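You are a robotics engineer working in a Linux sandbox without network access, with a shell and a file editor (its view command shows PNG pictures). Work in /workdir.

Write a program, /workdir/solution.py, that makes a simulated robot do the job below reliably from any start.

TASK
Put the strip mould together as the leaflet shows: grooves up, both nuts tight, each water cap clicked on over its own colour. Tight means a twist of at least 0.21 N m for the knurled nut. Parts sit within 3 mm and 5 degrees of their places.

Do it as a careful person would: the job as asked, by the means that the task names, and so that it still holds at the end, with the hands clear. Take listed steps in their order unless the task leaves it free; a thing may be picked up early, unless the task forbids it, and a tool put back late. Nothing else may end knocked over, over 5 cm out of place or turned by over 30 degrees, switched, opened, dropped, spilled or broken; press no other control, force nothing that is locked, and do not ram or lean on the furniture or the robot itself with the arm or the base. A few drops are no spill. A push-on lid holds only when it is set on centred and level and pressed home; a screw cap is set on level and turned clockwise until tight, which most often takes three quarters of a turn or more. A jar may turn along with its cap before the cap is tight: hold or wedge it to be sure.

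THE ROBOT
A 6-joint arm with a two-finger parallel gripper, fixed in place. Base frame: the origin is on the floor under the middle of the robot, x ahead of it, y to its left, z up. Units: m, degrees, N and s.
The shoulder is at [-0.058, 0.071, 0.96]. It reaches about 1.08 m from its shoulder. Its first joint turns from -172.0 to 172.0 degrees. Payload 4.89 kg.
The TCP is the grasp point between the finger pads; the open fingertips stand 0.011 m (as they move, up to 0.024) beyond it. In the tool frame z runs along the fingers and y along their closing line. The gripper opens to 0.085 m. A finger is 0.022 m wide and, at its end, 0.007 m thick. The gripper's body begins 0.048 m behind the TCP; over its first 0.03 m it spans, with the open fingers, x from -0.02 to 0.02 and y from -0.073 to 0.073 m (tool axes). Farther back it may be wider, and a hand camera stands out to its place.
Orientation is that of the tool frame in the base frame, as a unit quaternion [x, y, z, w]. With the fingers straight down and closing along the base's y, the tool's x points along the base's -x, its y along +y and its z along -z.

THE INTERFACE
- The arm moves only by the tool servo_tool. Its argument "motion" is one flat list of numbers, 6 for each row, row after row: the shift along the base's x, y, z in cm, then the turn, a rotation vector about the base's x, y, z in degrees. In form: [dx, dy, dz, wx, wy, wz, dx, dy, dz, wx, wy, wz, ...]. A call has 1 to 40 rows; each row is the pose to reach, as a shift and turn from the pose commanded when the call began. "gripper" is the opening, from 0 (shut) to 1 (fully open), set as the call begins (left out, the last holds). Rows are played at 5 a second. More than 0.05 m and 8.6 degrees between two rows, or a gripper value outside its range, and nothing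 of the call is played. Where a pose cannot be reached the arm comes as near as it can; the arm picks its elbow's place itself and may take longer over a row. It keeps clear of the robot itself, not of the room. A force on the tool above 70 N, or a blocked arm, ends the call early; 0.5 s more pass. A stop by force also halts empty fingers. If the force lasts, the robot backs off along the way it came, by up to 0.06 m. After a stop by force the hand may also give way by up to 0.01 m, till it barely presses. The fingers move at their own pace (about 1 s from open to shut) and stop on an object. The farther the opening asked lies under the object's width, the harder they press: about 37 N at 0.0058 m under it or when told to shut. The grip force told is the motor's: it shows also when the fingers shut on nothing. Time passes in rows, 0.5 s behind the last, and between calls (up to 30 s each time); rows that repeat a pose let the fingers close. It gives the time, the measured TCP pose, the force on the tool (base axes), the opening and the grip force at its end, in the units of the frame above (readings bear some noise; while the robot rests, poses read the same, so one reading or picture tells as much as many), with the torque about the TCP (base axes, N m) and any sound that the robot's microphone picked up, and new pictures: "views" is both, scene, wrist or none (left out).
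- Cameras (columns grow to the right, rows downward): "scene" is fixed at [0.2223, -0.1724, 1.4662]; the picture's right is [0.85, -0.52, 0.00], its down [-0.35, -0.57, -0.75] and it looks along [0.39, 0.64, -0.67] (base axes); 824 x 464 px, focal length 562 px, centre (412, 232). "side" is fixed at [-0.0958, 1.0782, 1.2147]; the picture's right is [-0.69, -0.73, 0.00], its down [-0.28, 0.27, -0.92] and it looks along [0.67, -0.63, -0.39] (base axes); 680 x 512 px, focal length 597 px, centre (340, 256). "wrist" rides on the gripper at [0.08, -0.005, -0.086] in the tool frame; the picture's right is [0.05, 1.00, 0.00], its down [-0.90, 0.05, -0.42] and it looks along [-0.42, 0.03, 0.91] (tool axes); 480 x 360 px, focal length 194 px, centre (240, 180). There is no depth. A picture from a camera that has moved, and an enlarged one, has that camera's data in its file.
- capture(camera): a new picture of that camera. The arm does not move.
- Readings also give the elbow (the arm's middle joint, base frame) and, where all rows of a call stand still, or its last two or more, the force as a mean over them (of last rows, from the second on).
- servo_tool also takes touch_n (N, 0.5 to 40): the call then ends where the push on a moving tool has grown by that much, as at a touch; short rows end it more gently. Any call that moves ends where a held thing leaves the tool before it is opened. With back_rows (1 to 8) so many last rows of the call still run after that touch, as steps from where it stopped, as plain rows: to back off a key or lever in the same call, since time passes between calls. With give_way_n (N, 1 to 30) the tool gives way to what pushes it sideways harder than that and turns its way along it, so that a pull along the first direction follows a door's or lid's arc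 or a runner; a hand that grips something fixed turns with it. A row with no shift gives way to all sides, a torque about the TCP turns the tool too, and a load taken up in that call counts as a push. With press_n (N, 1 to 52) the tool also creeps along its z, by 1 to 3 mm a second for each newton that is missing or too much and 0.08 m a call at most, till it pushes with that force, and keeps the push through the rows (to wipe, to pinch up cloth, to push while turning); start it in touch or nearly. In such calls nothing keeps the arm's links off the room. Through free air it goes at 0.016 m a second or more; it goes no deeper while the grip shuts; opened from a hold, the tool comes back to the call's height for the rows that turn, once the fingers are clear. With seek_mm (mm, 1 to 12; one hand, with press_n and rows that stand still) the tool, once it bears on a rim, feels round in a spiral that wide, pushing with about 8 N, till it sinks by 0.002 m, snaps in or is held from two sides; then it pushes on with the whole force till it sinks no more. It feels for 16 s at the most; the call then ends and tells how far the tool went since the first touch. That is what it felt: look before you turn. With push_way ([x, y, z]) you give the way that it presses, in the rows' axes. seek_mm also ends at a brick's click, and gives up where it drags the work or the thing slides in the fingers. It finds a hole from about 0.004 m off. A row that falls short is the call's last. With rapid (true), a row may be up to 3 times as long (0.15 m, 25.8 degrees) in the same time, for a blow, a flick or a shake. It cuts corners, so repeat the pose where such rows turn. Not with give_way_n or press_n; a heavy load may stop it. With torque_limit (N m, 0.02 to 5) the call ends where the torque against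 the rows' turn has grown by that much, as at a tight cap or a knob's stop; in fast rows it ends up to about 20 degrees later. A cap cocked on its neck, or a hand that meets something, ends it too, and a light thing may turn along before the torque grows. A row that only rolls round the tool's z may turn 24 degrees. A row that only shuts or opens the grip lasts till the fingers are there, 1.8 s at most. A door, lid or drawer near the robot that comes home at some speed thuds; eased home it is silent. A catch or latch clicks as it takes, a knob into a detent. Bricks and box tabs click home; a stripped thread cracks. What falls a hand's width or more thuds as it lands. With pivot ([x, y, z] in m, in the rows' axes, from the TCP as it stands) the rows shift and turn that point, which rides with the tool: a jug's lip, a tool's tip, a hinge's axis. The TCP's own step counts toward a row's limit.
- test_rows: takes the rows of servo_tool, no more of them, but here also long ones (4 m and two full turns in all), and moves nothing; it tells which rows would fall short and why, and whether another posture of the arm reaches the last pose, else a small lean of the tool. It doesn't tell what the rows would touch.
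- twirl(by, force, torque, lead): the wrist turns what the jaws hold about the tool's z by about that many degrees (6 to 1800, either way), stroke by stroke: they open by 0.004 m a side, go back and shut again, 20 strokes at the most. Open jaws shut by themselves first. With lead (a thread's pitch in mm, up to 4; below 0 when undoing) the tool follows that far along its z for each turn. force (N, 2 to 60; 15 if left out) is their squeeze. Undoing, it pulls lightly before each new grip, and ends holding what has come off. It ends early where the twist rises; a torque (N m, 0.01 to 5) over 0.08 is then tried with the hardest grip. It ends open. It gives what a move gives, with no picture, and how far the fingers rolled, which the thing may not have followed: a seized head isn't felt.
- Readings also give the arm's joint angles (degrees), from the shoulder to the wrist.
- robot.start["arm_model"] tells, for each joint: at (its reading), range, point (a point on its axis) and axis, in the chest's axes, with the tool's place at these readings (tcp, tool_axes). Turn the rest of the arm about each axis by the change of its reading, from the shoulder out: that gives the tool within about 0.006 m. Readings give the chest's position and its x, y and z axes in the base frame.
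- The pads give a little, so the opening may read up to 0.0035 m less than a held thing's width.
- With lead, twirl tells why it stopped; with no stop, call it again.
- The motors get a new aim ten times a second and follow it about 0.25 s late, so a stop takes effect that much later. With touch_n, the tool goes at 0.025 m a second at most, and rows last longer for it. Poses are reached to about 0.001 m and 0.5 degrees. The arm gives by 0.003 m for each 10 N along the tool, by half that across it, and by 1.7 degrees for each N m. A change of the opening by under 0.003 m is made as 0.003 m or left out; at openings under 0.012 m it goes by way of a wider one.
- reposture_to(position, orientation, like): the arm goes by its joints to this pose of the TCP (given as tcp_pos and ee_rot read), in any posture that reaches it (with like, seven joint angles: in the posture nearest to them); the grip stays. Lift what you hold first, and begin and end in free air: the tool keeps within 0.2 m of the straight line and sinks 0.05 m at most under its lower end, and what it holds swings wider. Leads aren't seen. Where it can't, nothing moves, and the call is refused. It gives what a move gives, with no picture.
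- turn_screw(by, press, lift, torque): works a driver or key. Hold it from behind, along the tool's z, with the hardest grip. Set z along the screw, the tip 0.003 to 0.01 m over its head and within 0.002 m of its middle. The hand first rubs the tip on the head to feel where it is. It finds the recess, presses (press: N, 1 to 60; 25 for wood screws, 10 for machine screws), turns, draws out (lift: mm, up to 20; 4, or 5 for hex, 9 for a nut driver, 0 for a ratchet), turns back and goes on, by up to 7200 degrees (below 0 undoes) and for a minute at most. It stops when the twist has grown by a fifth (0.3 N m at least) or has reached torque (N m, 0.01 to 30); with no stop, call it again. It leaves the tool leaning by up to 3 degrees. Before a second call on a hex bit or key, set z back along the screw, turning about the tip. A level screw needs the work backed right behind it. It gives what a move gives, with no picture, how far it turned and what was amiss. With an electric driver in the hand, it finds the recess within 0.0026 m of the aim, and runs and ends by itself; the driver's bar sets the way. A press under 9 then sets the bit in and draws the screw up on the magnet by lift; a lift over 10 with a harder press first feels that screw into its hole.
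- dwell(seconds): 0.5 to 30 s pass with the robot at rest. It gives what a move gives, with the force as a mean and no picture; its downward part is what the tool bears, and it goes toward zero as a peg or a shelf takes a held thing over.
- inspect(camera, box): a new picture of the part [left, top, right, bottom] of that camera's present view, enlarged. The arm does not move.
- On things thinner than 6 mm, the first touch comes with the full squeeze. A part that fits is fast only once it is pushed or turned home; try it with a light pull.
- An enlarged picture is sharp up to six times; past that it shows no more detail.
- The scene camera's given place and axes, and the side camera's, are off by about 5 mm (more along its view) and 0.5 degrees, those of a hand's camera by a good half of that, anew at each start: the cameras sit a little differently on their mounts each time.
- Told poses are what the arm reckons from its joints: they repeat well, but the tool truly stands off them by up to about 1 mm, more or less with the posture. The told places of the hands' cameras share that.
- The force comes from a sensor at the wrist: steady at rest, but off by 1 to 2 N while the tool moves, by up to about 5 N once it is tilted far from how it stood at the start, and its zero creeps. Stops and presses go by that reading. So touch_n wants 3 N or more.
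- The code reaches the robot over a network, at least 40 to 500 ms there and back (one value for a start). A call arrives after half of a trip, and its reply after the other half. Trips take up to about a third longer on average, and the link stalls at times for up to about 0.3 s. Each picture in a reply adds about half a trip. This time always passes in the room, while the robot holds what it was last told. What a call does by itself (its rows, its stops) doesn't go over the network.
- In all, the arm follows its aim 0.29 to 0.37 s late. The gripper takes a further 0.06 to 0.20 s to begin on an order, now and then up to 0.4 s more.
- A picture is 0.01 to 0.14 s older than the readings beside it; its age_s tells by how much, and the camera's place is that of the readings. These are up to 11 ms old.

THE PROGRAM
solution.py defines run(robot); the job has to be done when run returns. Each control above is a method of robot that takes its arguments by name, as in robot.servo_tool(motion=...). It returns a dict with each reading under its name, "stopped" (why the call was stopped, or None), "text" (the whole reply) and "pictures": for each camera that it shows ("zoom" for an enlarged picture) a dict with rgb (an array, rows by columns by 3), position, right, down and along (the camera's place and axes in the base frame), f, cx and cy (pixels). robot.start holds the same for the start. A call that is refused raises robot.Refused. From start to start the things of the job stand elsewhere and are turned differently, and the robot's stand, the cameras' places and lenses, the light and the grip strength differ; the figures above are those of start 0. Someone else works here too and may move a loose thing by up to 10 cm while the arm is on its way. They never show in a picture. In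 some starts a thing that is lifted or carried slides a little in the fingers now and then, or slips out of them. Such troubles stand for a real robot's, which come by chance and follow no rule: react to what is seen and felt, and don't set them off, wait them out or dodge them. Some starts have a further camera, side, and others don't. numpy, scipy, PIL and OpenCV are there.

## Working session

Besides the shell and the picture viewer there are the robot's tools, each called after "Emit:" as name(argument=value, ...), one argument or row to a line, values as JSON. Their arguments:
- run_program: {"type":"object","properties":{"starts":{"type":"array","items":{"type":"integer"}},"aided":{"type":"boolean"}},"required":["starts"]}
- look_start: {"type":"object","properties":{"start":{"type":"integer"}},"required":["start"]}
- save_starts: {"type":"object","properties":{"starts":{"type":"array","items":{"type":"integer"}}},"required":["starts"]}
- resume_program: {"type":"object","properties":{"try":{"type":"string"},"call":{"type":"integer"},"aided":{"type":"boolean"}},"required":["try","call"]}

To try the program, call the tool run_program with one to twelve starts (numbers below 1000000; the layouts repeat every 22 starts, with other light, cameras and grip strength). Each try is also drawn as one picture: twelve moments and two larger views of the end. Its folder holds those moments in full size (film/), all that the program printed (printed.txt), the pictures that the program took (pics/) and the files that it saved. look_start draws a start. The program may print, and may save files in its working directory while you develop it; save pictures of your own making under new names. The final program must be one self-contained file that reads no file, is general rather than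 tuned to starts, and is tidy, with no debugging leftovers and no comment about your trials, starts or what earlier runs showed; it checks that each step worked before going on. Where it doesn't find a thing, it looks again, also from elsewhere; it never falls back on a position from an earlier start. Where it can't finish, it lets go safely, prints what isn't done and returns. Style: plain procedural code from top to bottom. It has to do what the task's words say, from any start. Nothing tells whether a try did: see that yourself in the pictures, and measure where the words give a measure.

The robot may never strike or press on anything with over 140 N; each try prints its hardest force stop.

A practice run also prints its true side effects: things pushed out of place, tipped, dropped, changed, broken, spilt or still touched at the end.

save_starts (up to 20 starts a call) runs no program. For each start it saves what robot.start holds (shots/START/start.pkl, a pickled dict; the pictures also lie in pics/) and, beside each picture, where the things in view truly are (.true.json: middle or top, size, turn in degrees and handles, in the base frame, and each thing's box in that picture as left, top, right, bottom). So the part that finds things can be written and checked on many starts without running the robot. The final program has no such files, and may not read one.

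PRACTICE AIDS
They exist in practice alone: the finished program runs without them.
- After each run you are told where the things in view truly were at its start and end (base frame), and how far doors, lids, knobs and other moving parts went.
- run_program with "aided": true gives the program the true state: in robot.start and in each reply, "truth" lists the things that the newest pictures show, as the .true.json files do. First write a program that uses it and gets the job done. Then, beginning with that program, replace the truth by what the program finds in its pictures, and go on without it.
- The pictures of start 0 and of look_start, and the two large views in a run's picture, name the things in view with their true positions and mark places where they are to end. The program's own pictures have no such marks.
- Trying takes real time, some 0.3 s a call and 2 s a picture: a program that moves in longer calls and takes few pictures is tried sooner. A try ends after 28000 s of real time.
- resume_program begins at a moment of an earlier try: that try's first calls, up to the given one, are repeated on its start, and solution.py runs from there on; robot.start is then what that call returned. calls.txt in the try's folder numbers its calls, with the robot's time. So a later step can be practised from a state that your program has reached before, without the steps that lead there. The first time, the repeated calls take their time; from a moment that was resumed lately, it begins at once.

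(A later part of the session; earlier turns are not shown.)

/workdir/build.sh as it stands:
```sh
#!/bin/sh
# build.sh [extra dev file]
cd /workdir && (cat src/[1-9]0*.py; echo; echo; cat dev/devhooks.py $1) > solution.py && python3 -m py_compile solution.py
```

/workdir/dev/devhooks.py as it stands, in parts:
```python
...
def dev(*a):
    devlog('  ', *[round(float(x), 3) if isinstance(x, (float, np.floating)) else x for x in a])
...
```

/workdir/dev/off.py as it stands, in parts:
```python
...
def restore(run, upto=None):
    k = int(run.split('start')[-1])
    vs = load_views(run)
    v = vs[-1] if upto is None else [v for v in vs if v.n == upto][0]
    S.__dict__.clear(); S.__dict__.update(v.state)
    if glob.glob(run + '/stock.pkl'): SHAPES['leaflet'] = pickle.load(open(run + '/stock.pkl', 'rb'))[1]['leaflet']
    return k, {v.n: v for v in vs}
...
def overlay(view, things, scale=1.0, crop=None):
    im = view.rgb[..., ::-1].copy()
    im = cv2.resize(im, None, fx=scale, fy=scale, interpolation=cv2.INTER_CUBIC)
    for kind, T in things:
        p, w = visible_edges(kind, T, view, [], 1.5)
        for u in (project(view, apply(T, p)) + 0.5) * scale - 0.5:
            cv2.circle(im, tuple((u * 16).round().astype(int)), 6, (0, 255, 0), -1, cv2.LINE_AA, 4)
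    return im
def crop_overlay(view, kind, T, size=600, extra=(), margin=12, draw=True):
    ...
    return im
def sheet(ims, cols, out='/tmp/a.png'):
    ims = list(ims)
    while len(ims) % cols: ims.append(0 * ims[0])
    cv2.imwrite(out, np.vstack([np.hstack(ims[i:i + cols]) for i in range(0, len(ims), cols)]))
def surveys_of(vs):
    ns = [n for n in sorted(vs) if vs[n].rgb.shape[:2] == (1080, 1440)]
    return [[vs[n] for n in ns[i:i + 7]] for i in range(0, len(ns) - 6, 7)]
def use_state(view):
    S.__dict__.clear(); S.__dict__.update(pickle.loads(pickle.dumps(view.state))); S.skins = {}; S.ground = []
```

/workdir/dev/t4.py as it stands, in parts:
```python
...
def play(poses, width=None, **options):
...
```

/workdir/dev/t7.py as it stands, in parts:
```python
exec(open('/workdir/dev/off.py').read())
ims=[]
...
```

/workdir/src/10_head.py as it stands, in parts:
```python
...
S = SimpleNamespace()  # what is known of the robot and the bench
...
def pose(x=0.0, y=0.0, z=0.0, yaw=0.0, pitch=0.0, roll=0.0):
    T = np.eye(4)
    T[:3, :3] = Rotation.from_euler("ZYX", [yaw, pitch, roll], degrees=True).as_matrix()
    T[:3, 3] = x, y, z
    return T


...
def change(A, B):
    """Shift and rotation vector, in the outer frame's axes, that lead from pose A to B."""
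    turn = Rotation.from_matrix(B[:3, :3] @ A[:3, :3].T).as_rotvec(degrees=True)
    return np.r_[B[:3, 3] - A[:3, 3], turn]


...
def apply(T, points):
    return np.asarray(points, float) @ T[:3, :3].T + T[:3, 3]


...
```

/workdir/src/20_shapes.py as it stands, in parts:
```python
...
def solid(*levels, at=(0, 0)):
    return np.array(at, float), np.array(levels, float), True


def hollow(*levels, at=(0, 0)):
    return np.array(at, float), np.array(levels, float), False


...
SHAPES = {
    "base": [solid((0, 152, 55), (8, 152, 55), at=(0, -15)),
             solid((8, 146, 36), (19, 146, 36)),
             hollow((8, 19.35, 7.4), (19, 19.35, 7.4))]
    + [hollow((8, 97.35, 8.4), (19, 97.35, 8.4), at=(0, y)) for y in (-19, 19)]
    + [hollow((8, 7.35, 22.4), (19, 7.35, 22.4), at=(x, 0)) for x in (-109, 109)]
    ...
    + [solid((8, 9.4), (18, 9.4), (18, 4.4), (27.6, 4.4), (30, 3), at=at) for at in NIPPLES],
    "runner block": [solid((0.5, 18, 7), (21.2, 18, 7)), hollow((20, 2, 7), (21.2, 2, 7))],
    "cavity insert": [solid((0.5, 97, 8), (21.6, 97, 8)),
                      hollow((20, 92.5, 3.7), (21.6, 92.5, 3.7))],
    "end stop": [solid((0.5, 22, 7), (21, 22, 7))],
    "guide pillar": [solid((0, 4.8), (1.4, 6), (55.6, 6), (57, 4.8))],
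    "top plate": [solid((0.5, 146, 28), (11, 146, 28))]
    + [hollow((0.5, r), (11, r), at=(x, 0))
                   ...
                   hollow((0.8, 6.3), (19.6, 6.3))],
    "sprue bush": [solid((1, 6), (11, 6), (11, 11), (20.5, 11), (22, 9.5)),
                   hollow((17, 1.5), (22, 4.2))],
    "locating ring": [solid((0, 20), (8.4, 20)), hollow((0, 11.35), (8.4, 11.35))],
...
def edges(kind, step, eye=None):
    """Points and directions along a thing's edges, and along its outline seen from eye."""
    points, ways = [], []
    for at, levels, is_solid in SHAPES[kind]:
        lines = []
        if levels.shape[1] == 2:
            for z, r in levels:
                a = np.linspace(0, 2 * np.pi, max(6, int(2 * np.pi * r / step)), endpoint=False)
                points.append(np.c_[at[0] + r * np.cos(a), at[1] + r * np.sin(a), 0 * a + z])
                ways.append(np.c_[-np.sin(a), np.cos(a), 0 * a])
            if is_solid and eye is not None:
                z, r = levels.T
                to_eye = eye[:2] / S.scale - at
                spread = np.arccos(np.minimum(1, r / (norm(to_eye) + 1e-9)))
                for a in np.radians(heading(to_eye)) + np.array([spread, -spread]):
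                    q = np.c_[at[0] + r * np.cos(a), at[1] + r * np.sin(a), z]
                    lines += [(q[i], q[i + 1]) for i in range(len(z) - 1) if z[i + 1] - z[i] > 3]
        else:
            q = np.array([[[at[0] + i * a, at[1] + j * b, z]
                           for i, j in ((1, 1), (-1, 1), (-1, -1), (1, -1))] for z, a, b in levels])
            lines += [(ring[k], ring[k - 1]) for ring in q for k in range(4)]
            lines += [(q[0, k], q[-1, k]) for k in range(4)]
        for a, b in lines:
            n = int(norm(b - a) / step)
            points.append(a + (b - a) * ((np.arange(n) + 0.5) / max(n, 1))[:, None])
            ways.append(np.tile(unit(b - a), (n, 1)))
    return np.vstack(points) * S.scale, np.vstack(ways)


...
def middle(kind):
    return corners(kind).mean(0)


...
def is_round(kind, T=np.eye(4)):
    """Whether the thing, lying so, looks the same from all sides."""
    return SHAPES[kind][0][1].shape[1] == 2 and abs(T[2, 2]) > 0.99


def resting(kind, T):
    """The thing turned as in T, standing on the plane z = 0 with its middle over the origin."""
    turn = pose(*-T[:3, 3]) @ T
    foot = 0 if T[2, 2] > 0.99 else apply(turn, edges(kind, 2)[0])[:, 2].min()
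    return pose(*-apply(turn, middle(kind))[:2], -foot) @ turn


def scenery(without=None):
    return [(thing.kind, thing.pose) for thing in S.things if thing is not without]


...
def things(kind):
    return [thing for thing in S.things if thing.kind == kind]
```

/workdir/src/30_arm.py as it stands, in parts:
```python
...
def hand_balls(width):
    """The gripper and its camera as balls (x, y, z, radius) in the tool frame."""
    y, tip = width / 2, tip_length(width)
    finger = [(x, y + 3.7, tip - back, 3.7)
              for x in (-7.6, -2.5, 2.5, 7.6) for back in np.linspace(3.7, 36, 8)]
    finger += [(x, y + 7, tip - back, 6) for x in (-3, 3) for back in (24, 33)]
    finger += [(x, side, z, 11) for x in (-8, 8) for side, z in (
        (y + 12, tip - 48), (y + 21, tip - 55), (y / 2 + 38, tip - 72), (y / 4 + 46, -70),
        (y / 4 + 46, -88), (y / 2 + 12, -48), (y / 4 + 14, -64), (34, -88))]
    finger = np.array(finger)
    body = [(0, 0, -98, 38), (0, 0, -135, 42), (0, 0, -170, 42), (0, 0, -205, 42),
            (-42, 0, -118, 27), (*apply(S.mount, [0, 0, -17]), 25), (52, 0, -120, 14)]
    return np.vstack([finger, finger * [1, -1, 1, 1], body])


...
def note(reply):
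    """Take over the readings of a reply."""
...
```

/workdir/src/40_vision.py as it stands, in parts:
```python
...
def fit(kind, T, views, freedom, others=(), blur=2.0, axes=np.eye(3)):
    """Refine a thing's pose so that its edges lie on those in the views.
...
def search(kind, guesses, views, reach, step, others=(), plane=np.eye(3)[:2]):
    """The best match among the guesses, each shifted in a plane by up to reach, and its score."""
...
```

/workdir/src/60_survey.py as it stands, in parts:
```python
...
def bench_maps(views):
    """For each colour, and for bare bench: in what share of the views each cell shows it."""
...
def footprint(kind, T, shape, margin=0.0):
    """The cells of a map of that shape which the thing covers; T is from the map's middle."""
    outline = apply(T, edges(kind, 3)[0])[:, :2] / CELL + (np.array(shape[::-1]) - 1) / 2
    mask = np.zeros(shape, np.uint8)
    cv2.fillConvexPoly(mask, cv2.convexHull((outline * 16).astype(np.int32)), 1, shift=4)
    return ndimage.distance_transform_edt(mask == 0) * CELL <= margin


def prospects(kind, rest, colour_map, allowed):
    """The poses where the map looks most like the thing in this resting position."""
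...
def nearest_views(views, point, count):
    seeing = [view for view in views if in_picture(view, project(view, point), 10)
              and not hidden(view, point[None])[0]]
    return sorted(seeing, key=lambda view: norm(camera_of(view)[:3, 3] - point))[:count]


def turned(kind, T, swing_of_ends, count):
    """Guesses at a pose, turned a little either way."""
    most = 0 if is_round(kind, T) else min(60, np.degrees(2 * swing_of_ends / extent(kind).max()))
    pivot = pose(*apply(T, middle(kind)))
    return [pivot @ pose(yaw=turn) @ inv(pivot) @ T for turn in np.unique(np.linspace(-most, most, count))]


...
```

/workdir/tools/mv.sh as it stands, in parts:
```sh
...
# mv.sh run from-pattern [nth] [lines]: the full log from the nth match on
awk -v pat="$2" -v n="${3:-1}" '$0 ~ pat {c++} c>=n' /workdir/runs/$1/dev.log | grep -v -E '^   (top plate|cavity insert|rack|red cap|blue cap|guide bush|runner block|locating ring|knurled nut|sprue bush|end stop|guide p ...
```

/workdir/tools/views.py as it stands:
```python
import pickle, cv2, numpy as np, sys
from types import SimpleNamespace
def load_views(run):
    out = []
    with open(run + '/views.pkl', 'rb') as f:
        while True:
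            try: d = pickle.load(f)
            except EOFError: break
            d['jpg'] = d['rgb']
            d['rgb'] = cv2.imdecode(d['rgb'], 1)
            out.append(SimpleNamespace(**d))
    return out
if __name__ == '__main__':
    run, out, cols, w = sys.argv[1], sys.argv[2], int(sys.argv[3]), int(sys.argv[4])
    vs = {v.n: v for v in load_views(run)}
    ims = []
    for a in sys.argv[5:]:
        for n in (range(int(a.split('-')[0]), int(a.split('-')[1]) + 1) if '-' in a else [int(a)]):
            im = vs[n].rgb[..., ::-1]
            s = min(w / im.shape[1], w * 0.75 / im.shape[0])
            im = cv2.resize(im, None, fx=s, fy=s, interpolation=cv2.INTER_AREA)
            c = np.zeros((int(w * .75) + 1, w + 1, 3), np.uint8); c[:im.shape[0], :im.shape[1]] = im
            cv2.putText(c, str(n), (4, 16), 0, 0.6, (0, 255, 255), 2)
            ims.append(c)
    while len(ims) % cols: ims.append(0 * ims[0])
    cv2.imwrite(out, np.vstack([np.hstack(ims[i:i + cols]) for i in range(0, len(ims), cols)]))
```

```bash
cd /workdir && cat >> dev/off.py <<'EOF'
def events(run_):
    out = []; n = 0
    for l in open(run_ + '/dev.log'):
        w = l.split()
        if w and w[0] == 'view': n = int(w[1])
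        if w and w[0] in ('there', 'load', 'seated'): out.append((w[0], ' '.join(w[1:3]), n))
        if w and w[0] == 'base' and n > 5: out.append(('base', 'base', n))
    return out
def subject(view, kind):
    use_state(view)
    th = S.held or min(things(kind), key=lambda t: norm(t.pose[:3, 3] - apply(S.hand, [0, 0, 50])))
    return th, (S.hand @ S.grip if S.held else th.pose)
EOF
cat > dev/t8.py <<'EOF'
exec(open('/workdir/dev/off.py').read())
run_='runs/012_start3'
k, vs = restore(run_)
ims=[]
for ev,kind,n in events(run_):
  if kind=='top plate' and ev!='seated':
    v=vs[n]; th,T=subject(v,kind)
    im=overlay(v,[(th.kind,T)],1); print(im.shape)
    ims.append(cv2.resize(im,None,fx=1100/im.shape[0],fy=1100/im.shape[0],interpolation=cv2.INTER_AREA))
cv2.imwrite('/tmp/a.png',np.hstack(ims))
EOF
python3 dev/t8.py
```

```text
(1080, 480, 3)
(720, 480, 3)
(720, 960, 3)
```

View /tmp/a.png

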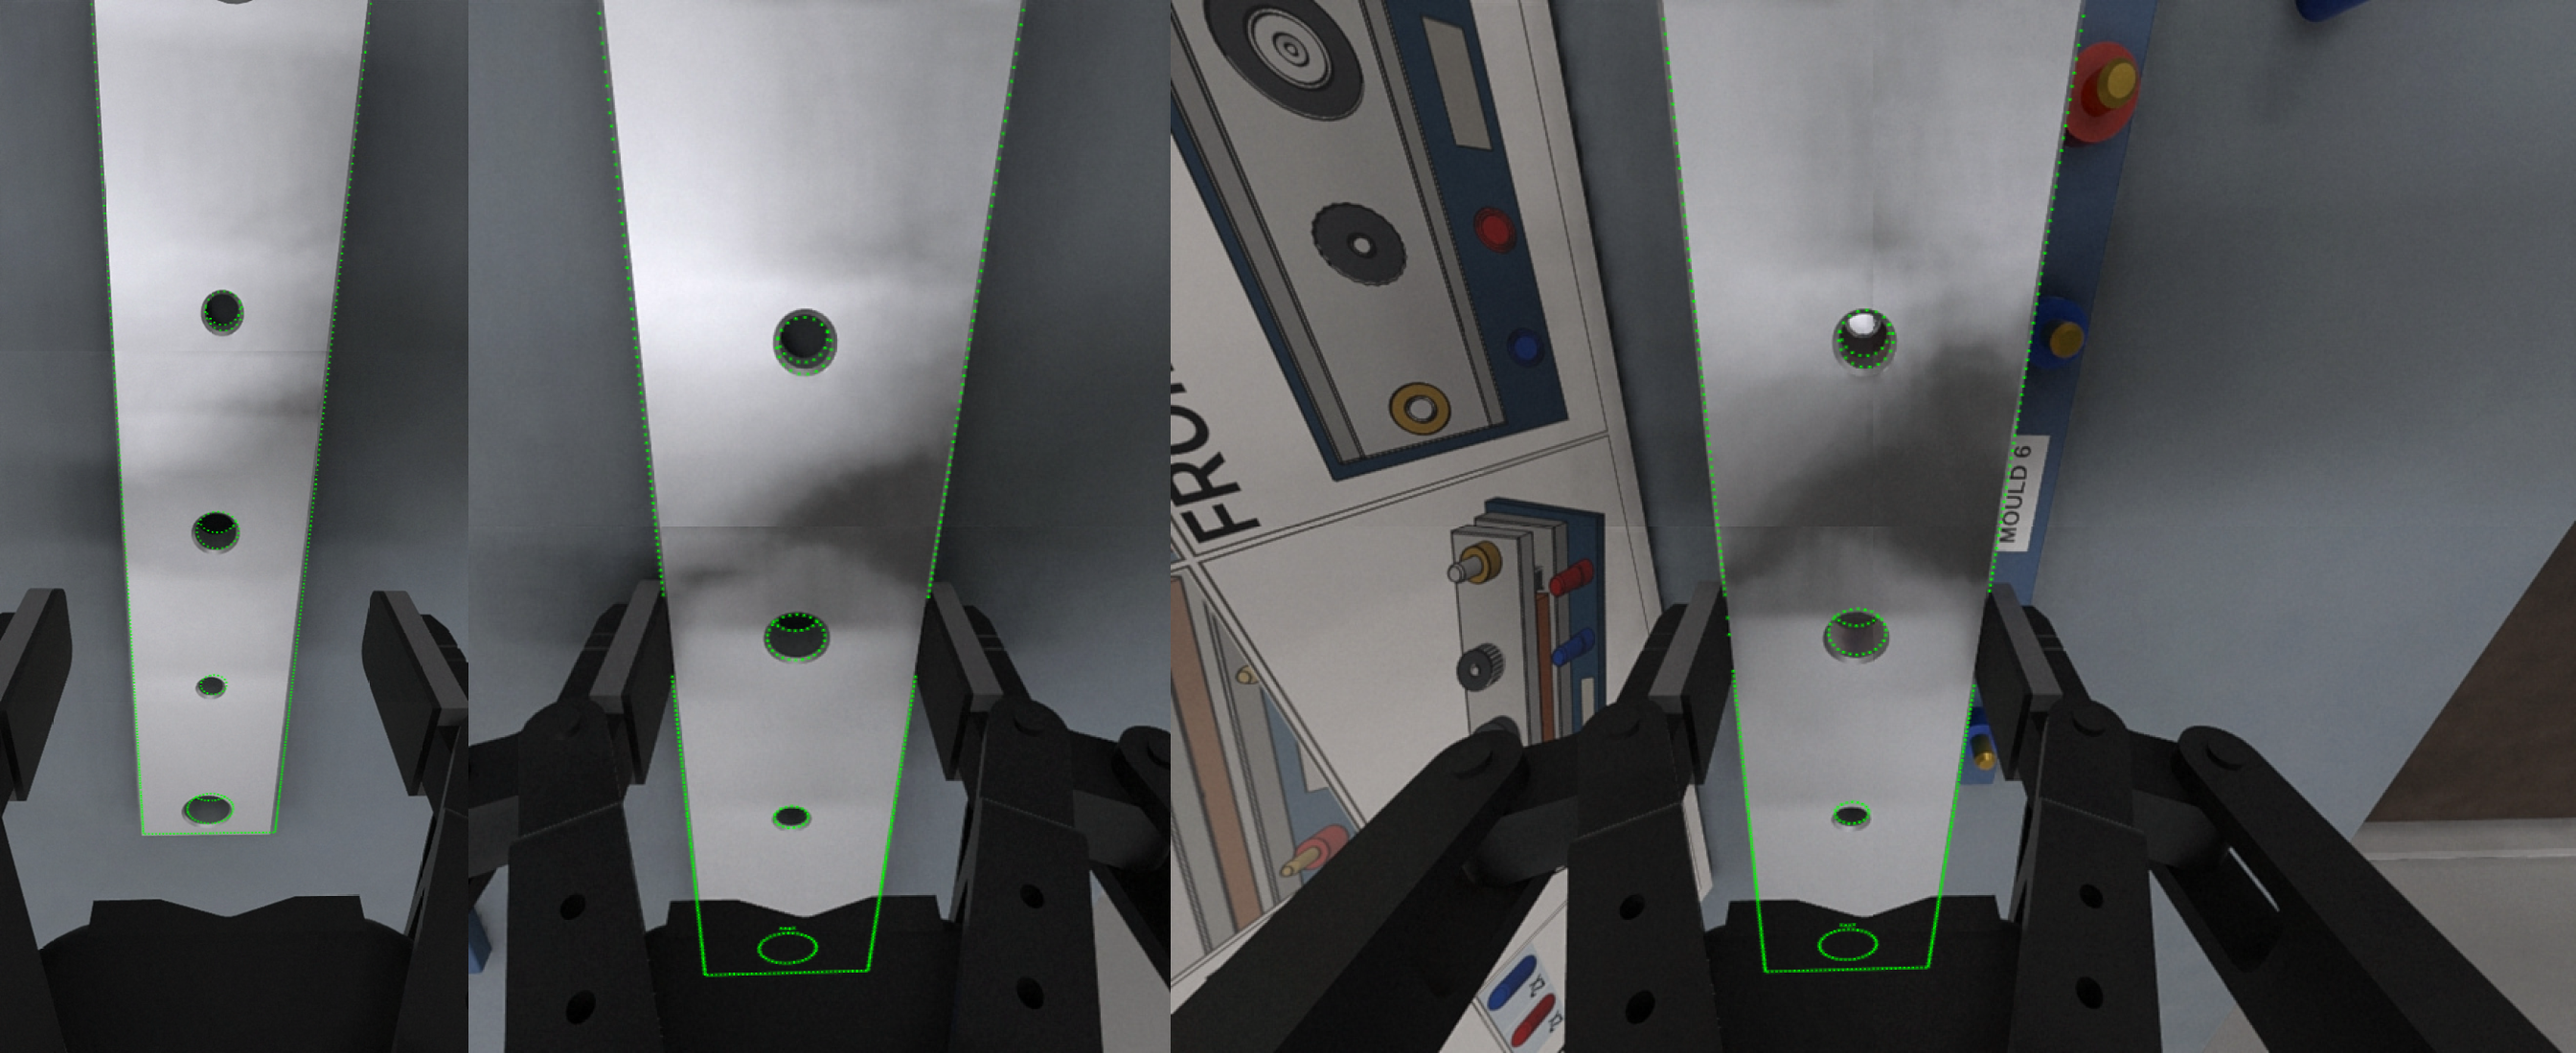

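```bash
cd /workdir && python3 - <<'EOF'
p='src/30_arm.py'
s=open(p).read()
s=s.replace('''    body = [(0, 0, -98, 38),''','''    body = [(x, y, -60, 12) for x in (-8, 8) for y in (-12, 0, 12)]
    body += [(0, 0, -98, 38),''').replace('''            (-42, 0, -118, 27),''','''             (-42, 0, -118, 27),''')
open(p,'w').write(s)
p='src/20_shapes.py'
s=open(p).read()
s=s.replace('''    points, ways = [], []
    for at, levels, is_solid in SHAPES[kind]:
        lines = []''','''    def count(length):  # the short edges of a long thing are sampled more densely
        return int(max(length, np.sqrt(length * SHAPES[kind][0][1][0, 1] * 1.5)) / step)

    points, ways = [], []
    for at, levels, is_solid in SHAPES[kind]:
        lines = []''')
s=s.replace("max(6, int(2 * np.pi * r / step))","max(6, count(2 * np.pi * r))").replace("n = int(norm(b - a) / step)","n = count(norm(b - a))")
open(p,'w').write(s)
EOF
cat > dev/t9.py <<'EOF'
exec(open('/workdir/dev/off.py').read())
kind='top plate'
data=[]
for k in (0,2,3,4,6,7):
    run_='runs/012_start%d'%k
    k, vs = restore(run_)
    for ev,kk,n in events(run_):
        if kk==kind and ev in('there',): data.append(([vs[n]],vs[n],SHAPES['leaflet']))
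    sv=surveys_of(vs)[0]
    th,T=subject(vs[sv[-1].n+1],kind)
    data.append((nearest_views(sv,T[:3,3],4),vs[sv[-1].n+1],SHAPES['leaflet']))
    del vs
def shape(c,ch,h,hx,hy,dr):
    return [solid((c,hx,hy),(h-c,hx,hy),(h,hx-c,hy-c))]+[hollow((ch,r+dr),(h-ch,r+dr),(h,r+dr+ch),at=(x,0)) for x, r in ((-130, 9.45), (-62, 4.6), (0, 6.35), (62, 4.6), (130, 9.45))]
def score(sh):
    SHAPES[kind]=sh; out=[]
    for views,v,lf in data:
        SHAPES['leaflet']=lf
        th,T=subject(v,kind)
        out.append(fit(kind,T,views,[3,3,0,0,0,5],(),1)[1])
    return np.array(out).reshape(-1,3).mean(0)
print('old',score(SHAPES[kind]))
p=[0.7,0.7,11,146,28,0]
best=score(shape(*p)); print(p,best)
for st in (0.3,0.15):
  for i in range(6):
    for d in (st,-st):
        while True:
            q=list(p); q[i]=round(q[i]+d,2); sc=score(shape(*q))
            if sc.sum()>best.sum()+0.002: p,best=q,sc; print(p,best)
            else: break
EOF
time python3 dev/t9.py
```

```text
old [0.43 0.49 0.43]
[0.7, 0.7, 11, 146, 28, 0] [0.5  0.52 0.5 ]
[0.7, 0.7, 11.3, 146, 28, 0] [0.52 0.55 0.52]
[0.7, 0.7, 11.6, 146, 28, 0] [0.54 0.56 0.54]
[0.7, 0.7, 11.6, 146.3, 28, 0] [0.54 0.56 0.55]
[0.7, 0.7, 11.6, 146.3, 27.7, 0] [0.53 0.54 0.58]
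[0.55, 0.7, 11.6, 146.3, 27.7, 0] [0.57 0.6  0.6 ]
[0.55, 0.7, 11.6, 146.15, 27.7, 0] [0.57 0.6  0.6 ]
real	0m53.024s
user	1m40.758s
sys	0m0.587s
```

```bash
cd /workdir && cat > dev/t9.py <<'EOF'
import os; os.environ['OMP_NUM_THREADS']=os.environ['OPENBLAS_NUM_THREADS']='1'
exec(open('/workdir/dev/off.py').read())
cv2.setNumThreads(1)
M={
'top plate':(lambda c,ch,h,hx,dr,b:[solid((b,hx,28),(h-c,hx,28),(h,hx-c,28-c))]+[hollow((b,r+dr),(h-ch,r+dr),(h,r+dr+ch),at=(x,0)) for x, r in ((-130, 9.45), (-62, 4.6), (0, 6.35), (62, 4.6), (130, 9.45))],[0.8,0.7,12,146,0,0.7]),
'cavity insert':(lambda c,h,hx,gx,gy,gd,b:[solid((b,hx,8),(h-c,hx,8),(h,hx-c,8-c)),hollow((h-gd,gx,gy),(h,gx,gy))],[0.4,22,97,92.5,3.7,1.8,0.5]),
'end stop':(lambda c,h,b:[solid((b,22,7),(h-c,22,7),(h,22-c,7-c))],[0.5,21.5,0.5]),
'runner block':(lambda c,h,b,gx,gd:[solid((b,18,7),(h-c,18,7),(h,18-c,7-c)),hollow((h-gd,gx,7),(h,gx,7))],[0.5,21.7,0.5,2,1.5]),
'sprue bush':(lambda b,f,h,c,cr,r0,r1,d:[solid((b, 6), (f, 6), (f, 11), (h-c, 11), (h, 11-cr)),hollow((h-d, r0), (h, r1))],[1,11,22,1.5,1.5,1.5,4.2,5]),
'knurled nut':(lambda r0,f,r,h,rh:[solid((0, r0), (f, r0), (f, r), (h, r)),hollow((0, rh), (h, rh))],[9,5,14.7,14.5,4.35]),
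'guide bush':(lambda b,f,h,rh,r0:[solid((b, r0), (f, r0), (f, 12), (h, 12)),hollow((b, rh), (h, rh))],[0.8,11,19.6,6.3,8.9]),
}
kinds=sys.argv[1:]
data={k:[] for k in kinds}
for k in (0,2,3,4,6):
    run_='runs/012_start%d'%k
    k, vs = restore(run_)
    sv=surveys_of(vs)[0]
    for kind in kinds:
        for ev,kk,n in events(run_):
            if kk==kind and ev=='there': data[kind].append(([vs[n]],vs[n],SHAPES['leaflet'],0))
        th,T=subject(vs[sv[-1].n+1],kind)
        data[kind].append((nearest_views(sv,T[:3,3],4),vs[sv[-1].n+1],SHAPES['leaflet'],1))
    del vs
def score(kind,sh):
    SHAPES[kind]=sh; out=[[],[]]
    for views,v,lf,g in data[kind]:
        SHAPES['leaflet']=lf
        th,T=subject(v,kind)
        out[g].append(fit(kind,T,views,[3,3,0,0,0,0 if is_round(kind) else 5],(),1)[1])
    return np.array([np.mean(o) for o in out])
for kind in kinds:
  shape,p=M[kind]
  old=score(kind,SHAPES[kind]); best=score(kind,shape(*p))
  for st in (0.4,0.2):
    for i in range(len(p)):
      for d in (st,-st):
        while True:
            q=list(p); q[i]=round(q[i]+d,2)
            if q[i]<=0: break
            sc=score(kind,shape(*q))
            if sc.sum()>best.sum()+0.003: p,best=q,sc
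            else: break
  print(kind,'old',old,'new',best,p,flush=True)
EOF
(python3 dev/t9.py 'top plate' 'end stop' 'runner block' 'knurled nut' > /tmp/o1.txt 2>&1 & python3 dev/t9.py 'cavity insert' 'sprue bush' 'guide bush' > /tmp/o2.txt 2>&1; wait); cat /tmp/o1.txt /tmp/o2.txt
```

```text
top plate old [0.45 0.43] new [0.57 0.54] [0.8, 0.7, 12, 146, 0, 0.7]
end stop old [0.72 0.67] new [0.68 0.64] [0.9, 21.7, 0.5]
runner block old [0.61 0.59] new [0.67 0.63] [0.5, 21.9, 0.7, 2, 1.9]
knurled nut old [0.51 0.62] new [0.51 0.62] [9, 5, 14.7, 14.5, 4.35]
cavity insert old [0.59 0.58] new [0.63 0.65] [0.4, 22, 97, 92.5, 3.7, 2.4, 0.5]
sprue bush old [0.73 0.5 ] new [0.76 0.51] [1, 10.8, 22, 1.7, 1.5, 1.5, 4.2, 4.2]
guide bush old [0.59 0.61] new [0.58 0.63] [0.8, 11, 19.6, 6.1, 8.9]
```

```bash
cd /workdir && python3 - <<'EOF'
p='src/20_shapes.py'
s=open(p).read()
a=s.index('    "runner block"'); b=s.index('    "end stop"')
s=s[:a]+'''    "runner block": [solid((0.7, 18, 7), (21.4, 18, 7), (22, 17.4, 6.4)), hollow((20, 2, 7), (22, 2, 7))],
    "cavity insert": [solid((0.5, 97, 8), (21.6, 97, 8), (22, 96.6, 7.6)),
                      hollow((19.6, 92.5, 3.7), (22, 92.5, 3.7))],
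'''+s[b:]
a=s.index('    "top plate"'); b=s.index('       for x, r in')
s=s[:a]+'''    "top plate": [solid((0.7, 146, 28), (11.2, 146, 28), (12, 145.2, 27.2))]
    + [hollow((0.7, r), (11.3, r), (12, r + 0.7), at=(x, 0))
'''+s[b:]
s=s.replace("(11, 6), (11, 11), (20.5, 11), (22, 9.5)),\n                   hollow((17, 1.5)","(11, 6), (11, 11), (20.3, 11), (22, 9.5)),\n                   hollow((17.8, 1.5)")
open(p,'w').write(s)
EOF
sed -i '1a import os; os.environ["OMP_NUM_THREADS"] = os.environ["OPENBLAS_NUM_THREADS"] = "1"' dev/off.py
cat > dev/t10.py <<'EOF'
exec(open('/workdir/dev/off.py').read())
k, vs = restore('runs/012_start2')
views=surveys_of(vs)[0]
use_state(vs[views[-1].n+1])
maps=bench_maps(views); kind='end stop'
allowed = np.ones(maps["bare"].shape, bool)
for other, T in scenery(): allowed &= ~footprint(other, inv(S.bench) @ T, allowed.shape, 3)
ims=[]
pr=prospects(kind,resting(kind,pose()),maps['plain']*allowed,allowed)
print(len(pr),[round(float(p[0]),2) for p in pr])
for match,T in pr:
    if norm((inv(S.bench)@T)[:2,3]-(370,-26))<30:
        near = nearest_views(views, apply(T, middle(kind)), 4)
        U, score = search(kind, turned(kind, T, 18, 11), near[:3], 7.5, 1.5)
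        print(match,score,(inv(S.bench)@T)[:2,3],(inv(S.bench)@U)[:2,3])
        ims+=[crop_overlay(v,kind,T,250,margin=25) for v in near[:3]]
im=(np.dstack([maps['plain']]*3)*255).astype(np.uint8)[::-1]
cv2.imwrite('/tmp/a.png',cv2.resize(im,None,fx=1.5,fy=1.5))
EOF
python3 dev/t10.py
```

```text
30 [0.86, 0.85, 0.81, 0.81, 0.8, 0.78, 0.77, 0.75, 0.75, 0.73, 0.72, 0.64, 0.64, 0.64, 0.62, 0.6, 0.6, 0.6, 0.59, 0.58, 0.57, 0.56, 0.56, 0.55, 0.54, 0.54, 0.53, 0.53, 0.53, 0.5]
0.4985266 0.622780335802323 [375. -33.] [369.13 -26.52]
```

```bash
cd /workdir && for k in 0 2 6; do grep -A6 'LOWERED knurled' runs/012_start$k/dev.log | grep -E 'LOWERED|twist|turn|stroke' | sed 's/  */ /g; s/err \[[^]]*\]//' | cut -c1-330; done; grep -h -o 'heard:.*' runs/012_*/dev.log | sort | uniq -c
```

```text
 LOWERED knurled nut (0, 0) [-0.14 0.46 9.05 -0.13 0.19 -0.01]
 mv t=533 n=1 {} p [-61.7 0.5 75.2]  F [0. 0.1 0.7] T [-0.02 0.03 0. ] w 44.5 g 0 fingers rolled: 1050.0 strokes: 7
 mv t=600 n=1 {} p [-61.6 0.3 71.4]  F [-0.1 -0. 0.7] T [-0.03 0. -0.01] w 44.5 g 0 fingers rolled: 900.0 strokes: 6
 mv t=661 n=1 {} p [-61.8 0.3 67.9]  F [-0.2 -0.2 0.7] T [ 0.02 -0.01 0. ] w 44.0 g 0 fingers rolled: 672.0 strokes: 6 stopped: the twist at the wrist rose to the torque asked for
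 LOWERED knurled nut (0, 0) [0.11 0.48 9.15 0.11 0.16 0.11]
 mv t=772 n=1 {} p [61.7 0.4 76.4]  F [ 0.2 -0.3 0.4] T [0.02 0.04 0. ] w 45.1 g 0 fingers rolled: 1050.0 strokes: 7
 mv t=839 n=1 {} p [61.9 0.4 75.2]  F [-0.4 0.2 0.3] T [-0.02 -0.03 0.01] w 44.5 g 0 fingers rolled: 900.0 strokes: 6
 mv t=901 n=1 {} p [61.9 0. 73.3]  F [ 0.3 -0.2 1. ] T [-0.01 0.06 0. ] w 44.5 g 0 fingers rolled: 662.0 strokes: 6 stopped: the twist at the wrist rose to the torque asked for
 LOWERED knurled nut (0, 0) [-0.15 0.11 9.31 -0.12 -0.17 -0.15]
 mv t=541 n=1 {} p [-63. -0.1 77.6]  F [0.3 0.2 0.5] T [-0.09 -0.01 0. ] w 45.3 g 0 fingers rolled: 1050.0 strokes: 7
 mv t=604 n=1 {} p [-63.2 -0.3 74.6]  F [ 0.3 0.9 -0.1] T [-0.12 0.04 0.01] w 45.3 g 0 fingers rolled: 900.0 strokes: 6
 mv t=676 n=1 {} p [-63. -0.2 73.5]  F [0.8 0.5 0.1] T [-0.1 0.1 0.01] w 45.3 g 0 fingers rolled: 756.0 strokes: 7 stopped: the twist at the wrist rose to the torque asked for
 LOWERED knurled nut (0, 0) [-0.04 0.23 9.09 0.12 -0.21 -0.04]
 mv t=760 n=1 {} p [63.3 -0.3 77.2]  F [0.7 0.6 0.4] T [-0.06 0.11 0.02] w 45.9 g 0 fingers rolled: 1050.0 strokes: 7
 mv t=822 n=1 {} p [63.1 0.1 73.6]  F [0.5 0.4 0.4] T [-0.09 0.07 0.02] w 46.8 g 0 fingers rolled: 900.0 strokes: 6
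 mv t=884 n=1 {} p [63.5 -0.1 70. ]  F [0.8 0.7 0.1] T [-0.11 0.15 0.01] w 45.9 g 0 fingers rolled: 720.0 strokes: 6
 mv t=908 n=1 {} p [63.2 -0.1 70.4]  F [1. 1.1 0. ] T [-0.11 0.16 0.02] w 46.5 g 0 fingers rolled: 51.0 strokes: 2 stopped: the twist at the wrist rose to the torque asked for
 LOWERED knurled nut (0, 0) [-0.29 -0.01 7.83 0.11 -0.27 0.03]
 mv t=636 n=1 {} p [-59.7 0.4 71.5]  F [ 1.1 -0.1 0.2] T [-0. 0.14 0.01] w 42.0 g 0 fingers rolled: 1050.0 strokes: 7
 mv t=700 n=1 {} p [-59.6 0.2 69.5]  F [ 1.3 -0.3 -0.1] T [0.03 0.19 0.02] w 42.0 g 0 fingers rolled: 900.0 strokes: 6
 mv t=746 n=1 {} p [-59.5 0.7 68.3]  F [ 1.3 -0. -0. ] T [0.02 0.19 0.03] w 42.4 g 0 fingers rolled: 361.0 strokes: 5 stopped: the twist at the wrist rose to the torque asked for
 LOWERED knurled nut (0, 0) [ 0.17 -0.23 8.13 -0.06 -0.06 0.17]
 mv t=855 n=1 {} p [59.1 -0.1 73.7]  F [ 1.3 0.1 -0.1] T [0. 0.18 0.01] w 42.4 g 0 fingers rolled: 1060.0 strokes: 7
 mv t=918 n=1 {} p [59.4 0. 71.1]  F [ 1.4 -0.3 -0.4] T [0.02 0.2 0.01] w 43.2 g 0 fingers rolled: 900.0 strokes: 6
 mv t=986 n=1 {} p [59.6 1. 70.8]  F [ 1.2 -0.3 -0.5] T [0.06 0.13 0.01] w 42.4 g 0 fingers rolled: 382.0 strokes: 8 stopped: the twist at the wrist rose to the torque asked for
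     17 heard: snap
```

```bash
cd /workdir && grep -n -i twirl runs/012_start2/calls.txt | cut -c1-150; grep -n -i twirl runs/012_start6/calls.txt | cut -c1-150; cat > dev/e7.py <<'EOF'
def run(robot):
    S.robot = robot; S.clicked = False; note(robot.start); S.aim = S.hand.copy(); S.steady = 0
    def tq(): return round(S.reply['torque'][2], 3)
    play([S.aim] * 3); print('free', tq(), S.hand[:3, 3])
    play([S.aim] * 7, width=0); print('shut', tq(), S.width, S.reply['grip_force'])
    A = S.aim.copy(); H0 = S.hand.copy()
    out = []
    for i in range(1, 9):
        play([A @ pose(yaw=-1.5 * i)] * 2); out.append((round(float(change(H0, S.hand)[5]), 1), tq()))
    print('undo', out); out = []
    for i in range(-7, 22):
        play([A @ pose(yaw=1.5 * i)] * 2); out.append((round(float(change(H0, S.hand)[5]), 1), tq()))
        if 'heard' in S.reply['text']: print(S.reply['text'][-100:])
    print('do', out)
EOF
./build.sh dev/e7.py
```

```text
460:460 541.4 s twirl
461:461 604.1 s twirl
462:462 675.5 s twirl
479:479 759.5 s twirl
480:480 822.5 s twirl
481:481 883.7 s twirl
482:482 908.0 s twirl
415:415 636.0 s twirl
416:416 699.7 s twirl
417:417 745.6 s twirl
446:446 855.1 s twirl
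447:447 917.9 s twirl
448:448 986.3 s twirl
```

Emit:
resume_program(
  try="012_start2",
  call=462,
)

```text
start 2: the program ran to its end; ended at 719 s after 39 calls; force stops 0; side effects: mould nut is still touched; picture: runs/013_start2/film.png
truly, at the start (base frame, m): mould base middle [0.732, 0.304, 0.767], turned -101.0 degrees; guide pillar middle [0.712, 0.058, 0.771], turned 38.0 degrees; cavity insert middle [0.878, 0.678, 0.749], turned -3.0 degrees; end stop middle [0.557, 0.58, 0.749], turned 122.0 degrees; guide bush middle [0.545, 0.509, 0.748], turned -50.0 degrees; guide pillar middle [0.758, 0.056, 0.771], turned 174.0 degrees; cavity insert middle [0.736, 0.593, 0.749], turned 174.0 degrees; end stop middle [0.657, -0.017, 0.749], turned 150.0 degrees; guide bush middle [0.618, -0.078, 0.748], turned 150.0 degrees; runner block middle [0.532, 0.229, 0.749], turned -147.0 degrees; top plate middle [0.614, 0.32, 0.744], turned -94.0 degrees; sprue bush middle [0.577, 0.065, 0.749], turned 114.0 degrees; locating ring middle [0.83, -0.012, 0.742], turned -88.0 degrees; knurled nut middle [0.573, 0.142, 0.745], turned -176.0 degrees; knurled nut middle [0.912, -0.021, 0.745], turned -170.0 degrees; blue water cap middle [0.688, -0.05, 0.747], turned -27.0 degrees
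truly, at the end (base frame, m): mould base middle [0.732, 0.304, 0.767], turned -101.0 degrees; guide pillar middle [0.721, 0.171, 0.775], turned 44.0 degrees; cavity insert middle [0.728, 0.305, 0.757], turned 79.0 degrees; end stop middle [0.769, 0.41, 0.757], turned 79.0 degrees; guide bush middle [0.773, 0.431, 0.779], turned -64.0 degrees; guide pillar middle [0.773, 0.431, 0.775], turned -165.0 degrees; cavity insert middle [0.766, 0.297, 0.757], turned -101.0 degrees; end stop middle [0.726, 0.192, 0.757], turned -101.0 degrees; guide bush middle [0.722, 0.171, 0.779], turned 180.0 degrees; runner block middle [0.747, 0.301, 0.757], turned -101.0 degrees; top plate middle [0.747, 0.301, 0.774], turned -101.0 degrees; sprue bush middle [0.747, 0.301, 0.78], turned 129.0 degrees; locating ring middle [0.747, 0.301, 0.785], turned -57.0 degrees; knurled nut middle [0.573, 0.142, 0.745], turned -176.0 degrees; knurled nut middle [0.76, 0.363, 0.788], turned 95.0 degrees; blue water cap middle [0.688, -0.05, 0.747], turned -27.0 degrees
free 0.01 [759.6 363.2 811.3]
shut 0.09 30.0 22.7
undo [(1.0, -0.01), (2.6, -0.12), (4.0, -0.18), (5.4, -0.26), (7.0, -0.18), (8.7, -0.24), (10.0, -0.24), (11.7, -0.19)]
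do [(10.9, 0.1), (9.8, 0.17), (7.9, 0.22), (6.6, 0.23), (4.9, 0.21), (3.5, 0.23), (1.8, 0.29), (0.3, 0.33), (-1.2, 0.25), (-2.9, 0.27), (-4.3, 0.24), (-5.5, 0.25), (-7.3, 0.21), (-9.0, 0.21), (-10.3, 0.19), (-12.1, 0.18), (-13.6, 0.16), (-15.0, 0.12), (-16.7, 0.14), (-18.1, 0.1), (-19.5, 0.04), (-21.2, 0.01), (-22.8, -0.06), (-24.4, -0.01), (-25.7, 0.1), (-26.8, 0.17), (-28.3, 0.22), (-29.7, 0.3), (-31.4, 0.22)]
```

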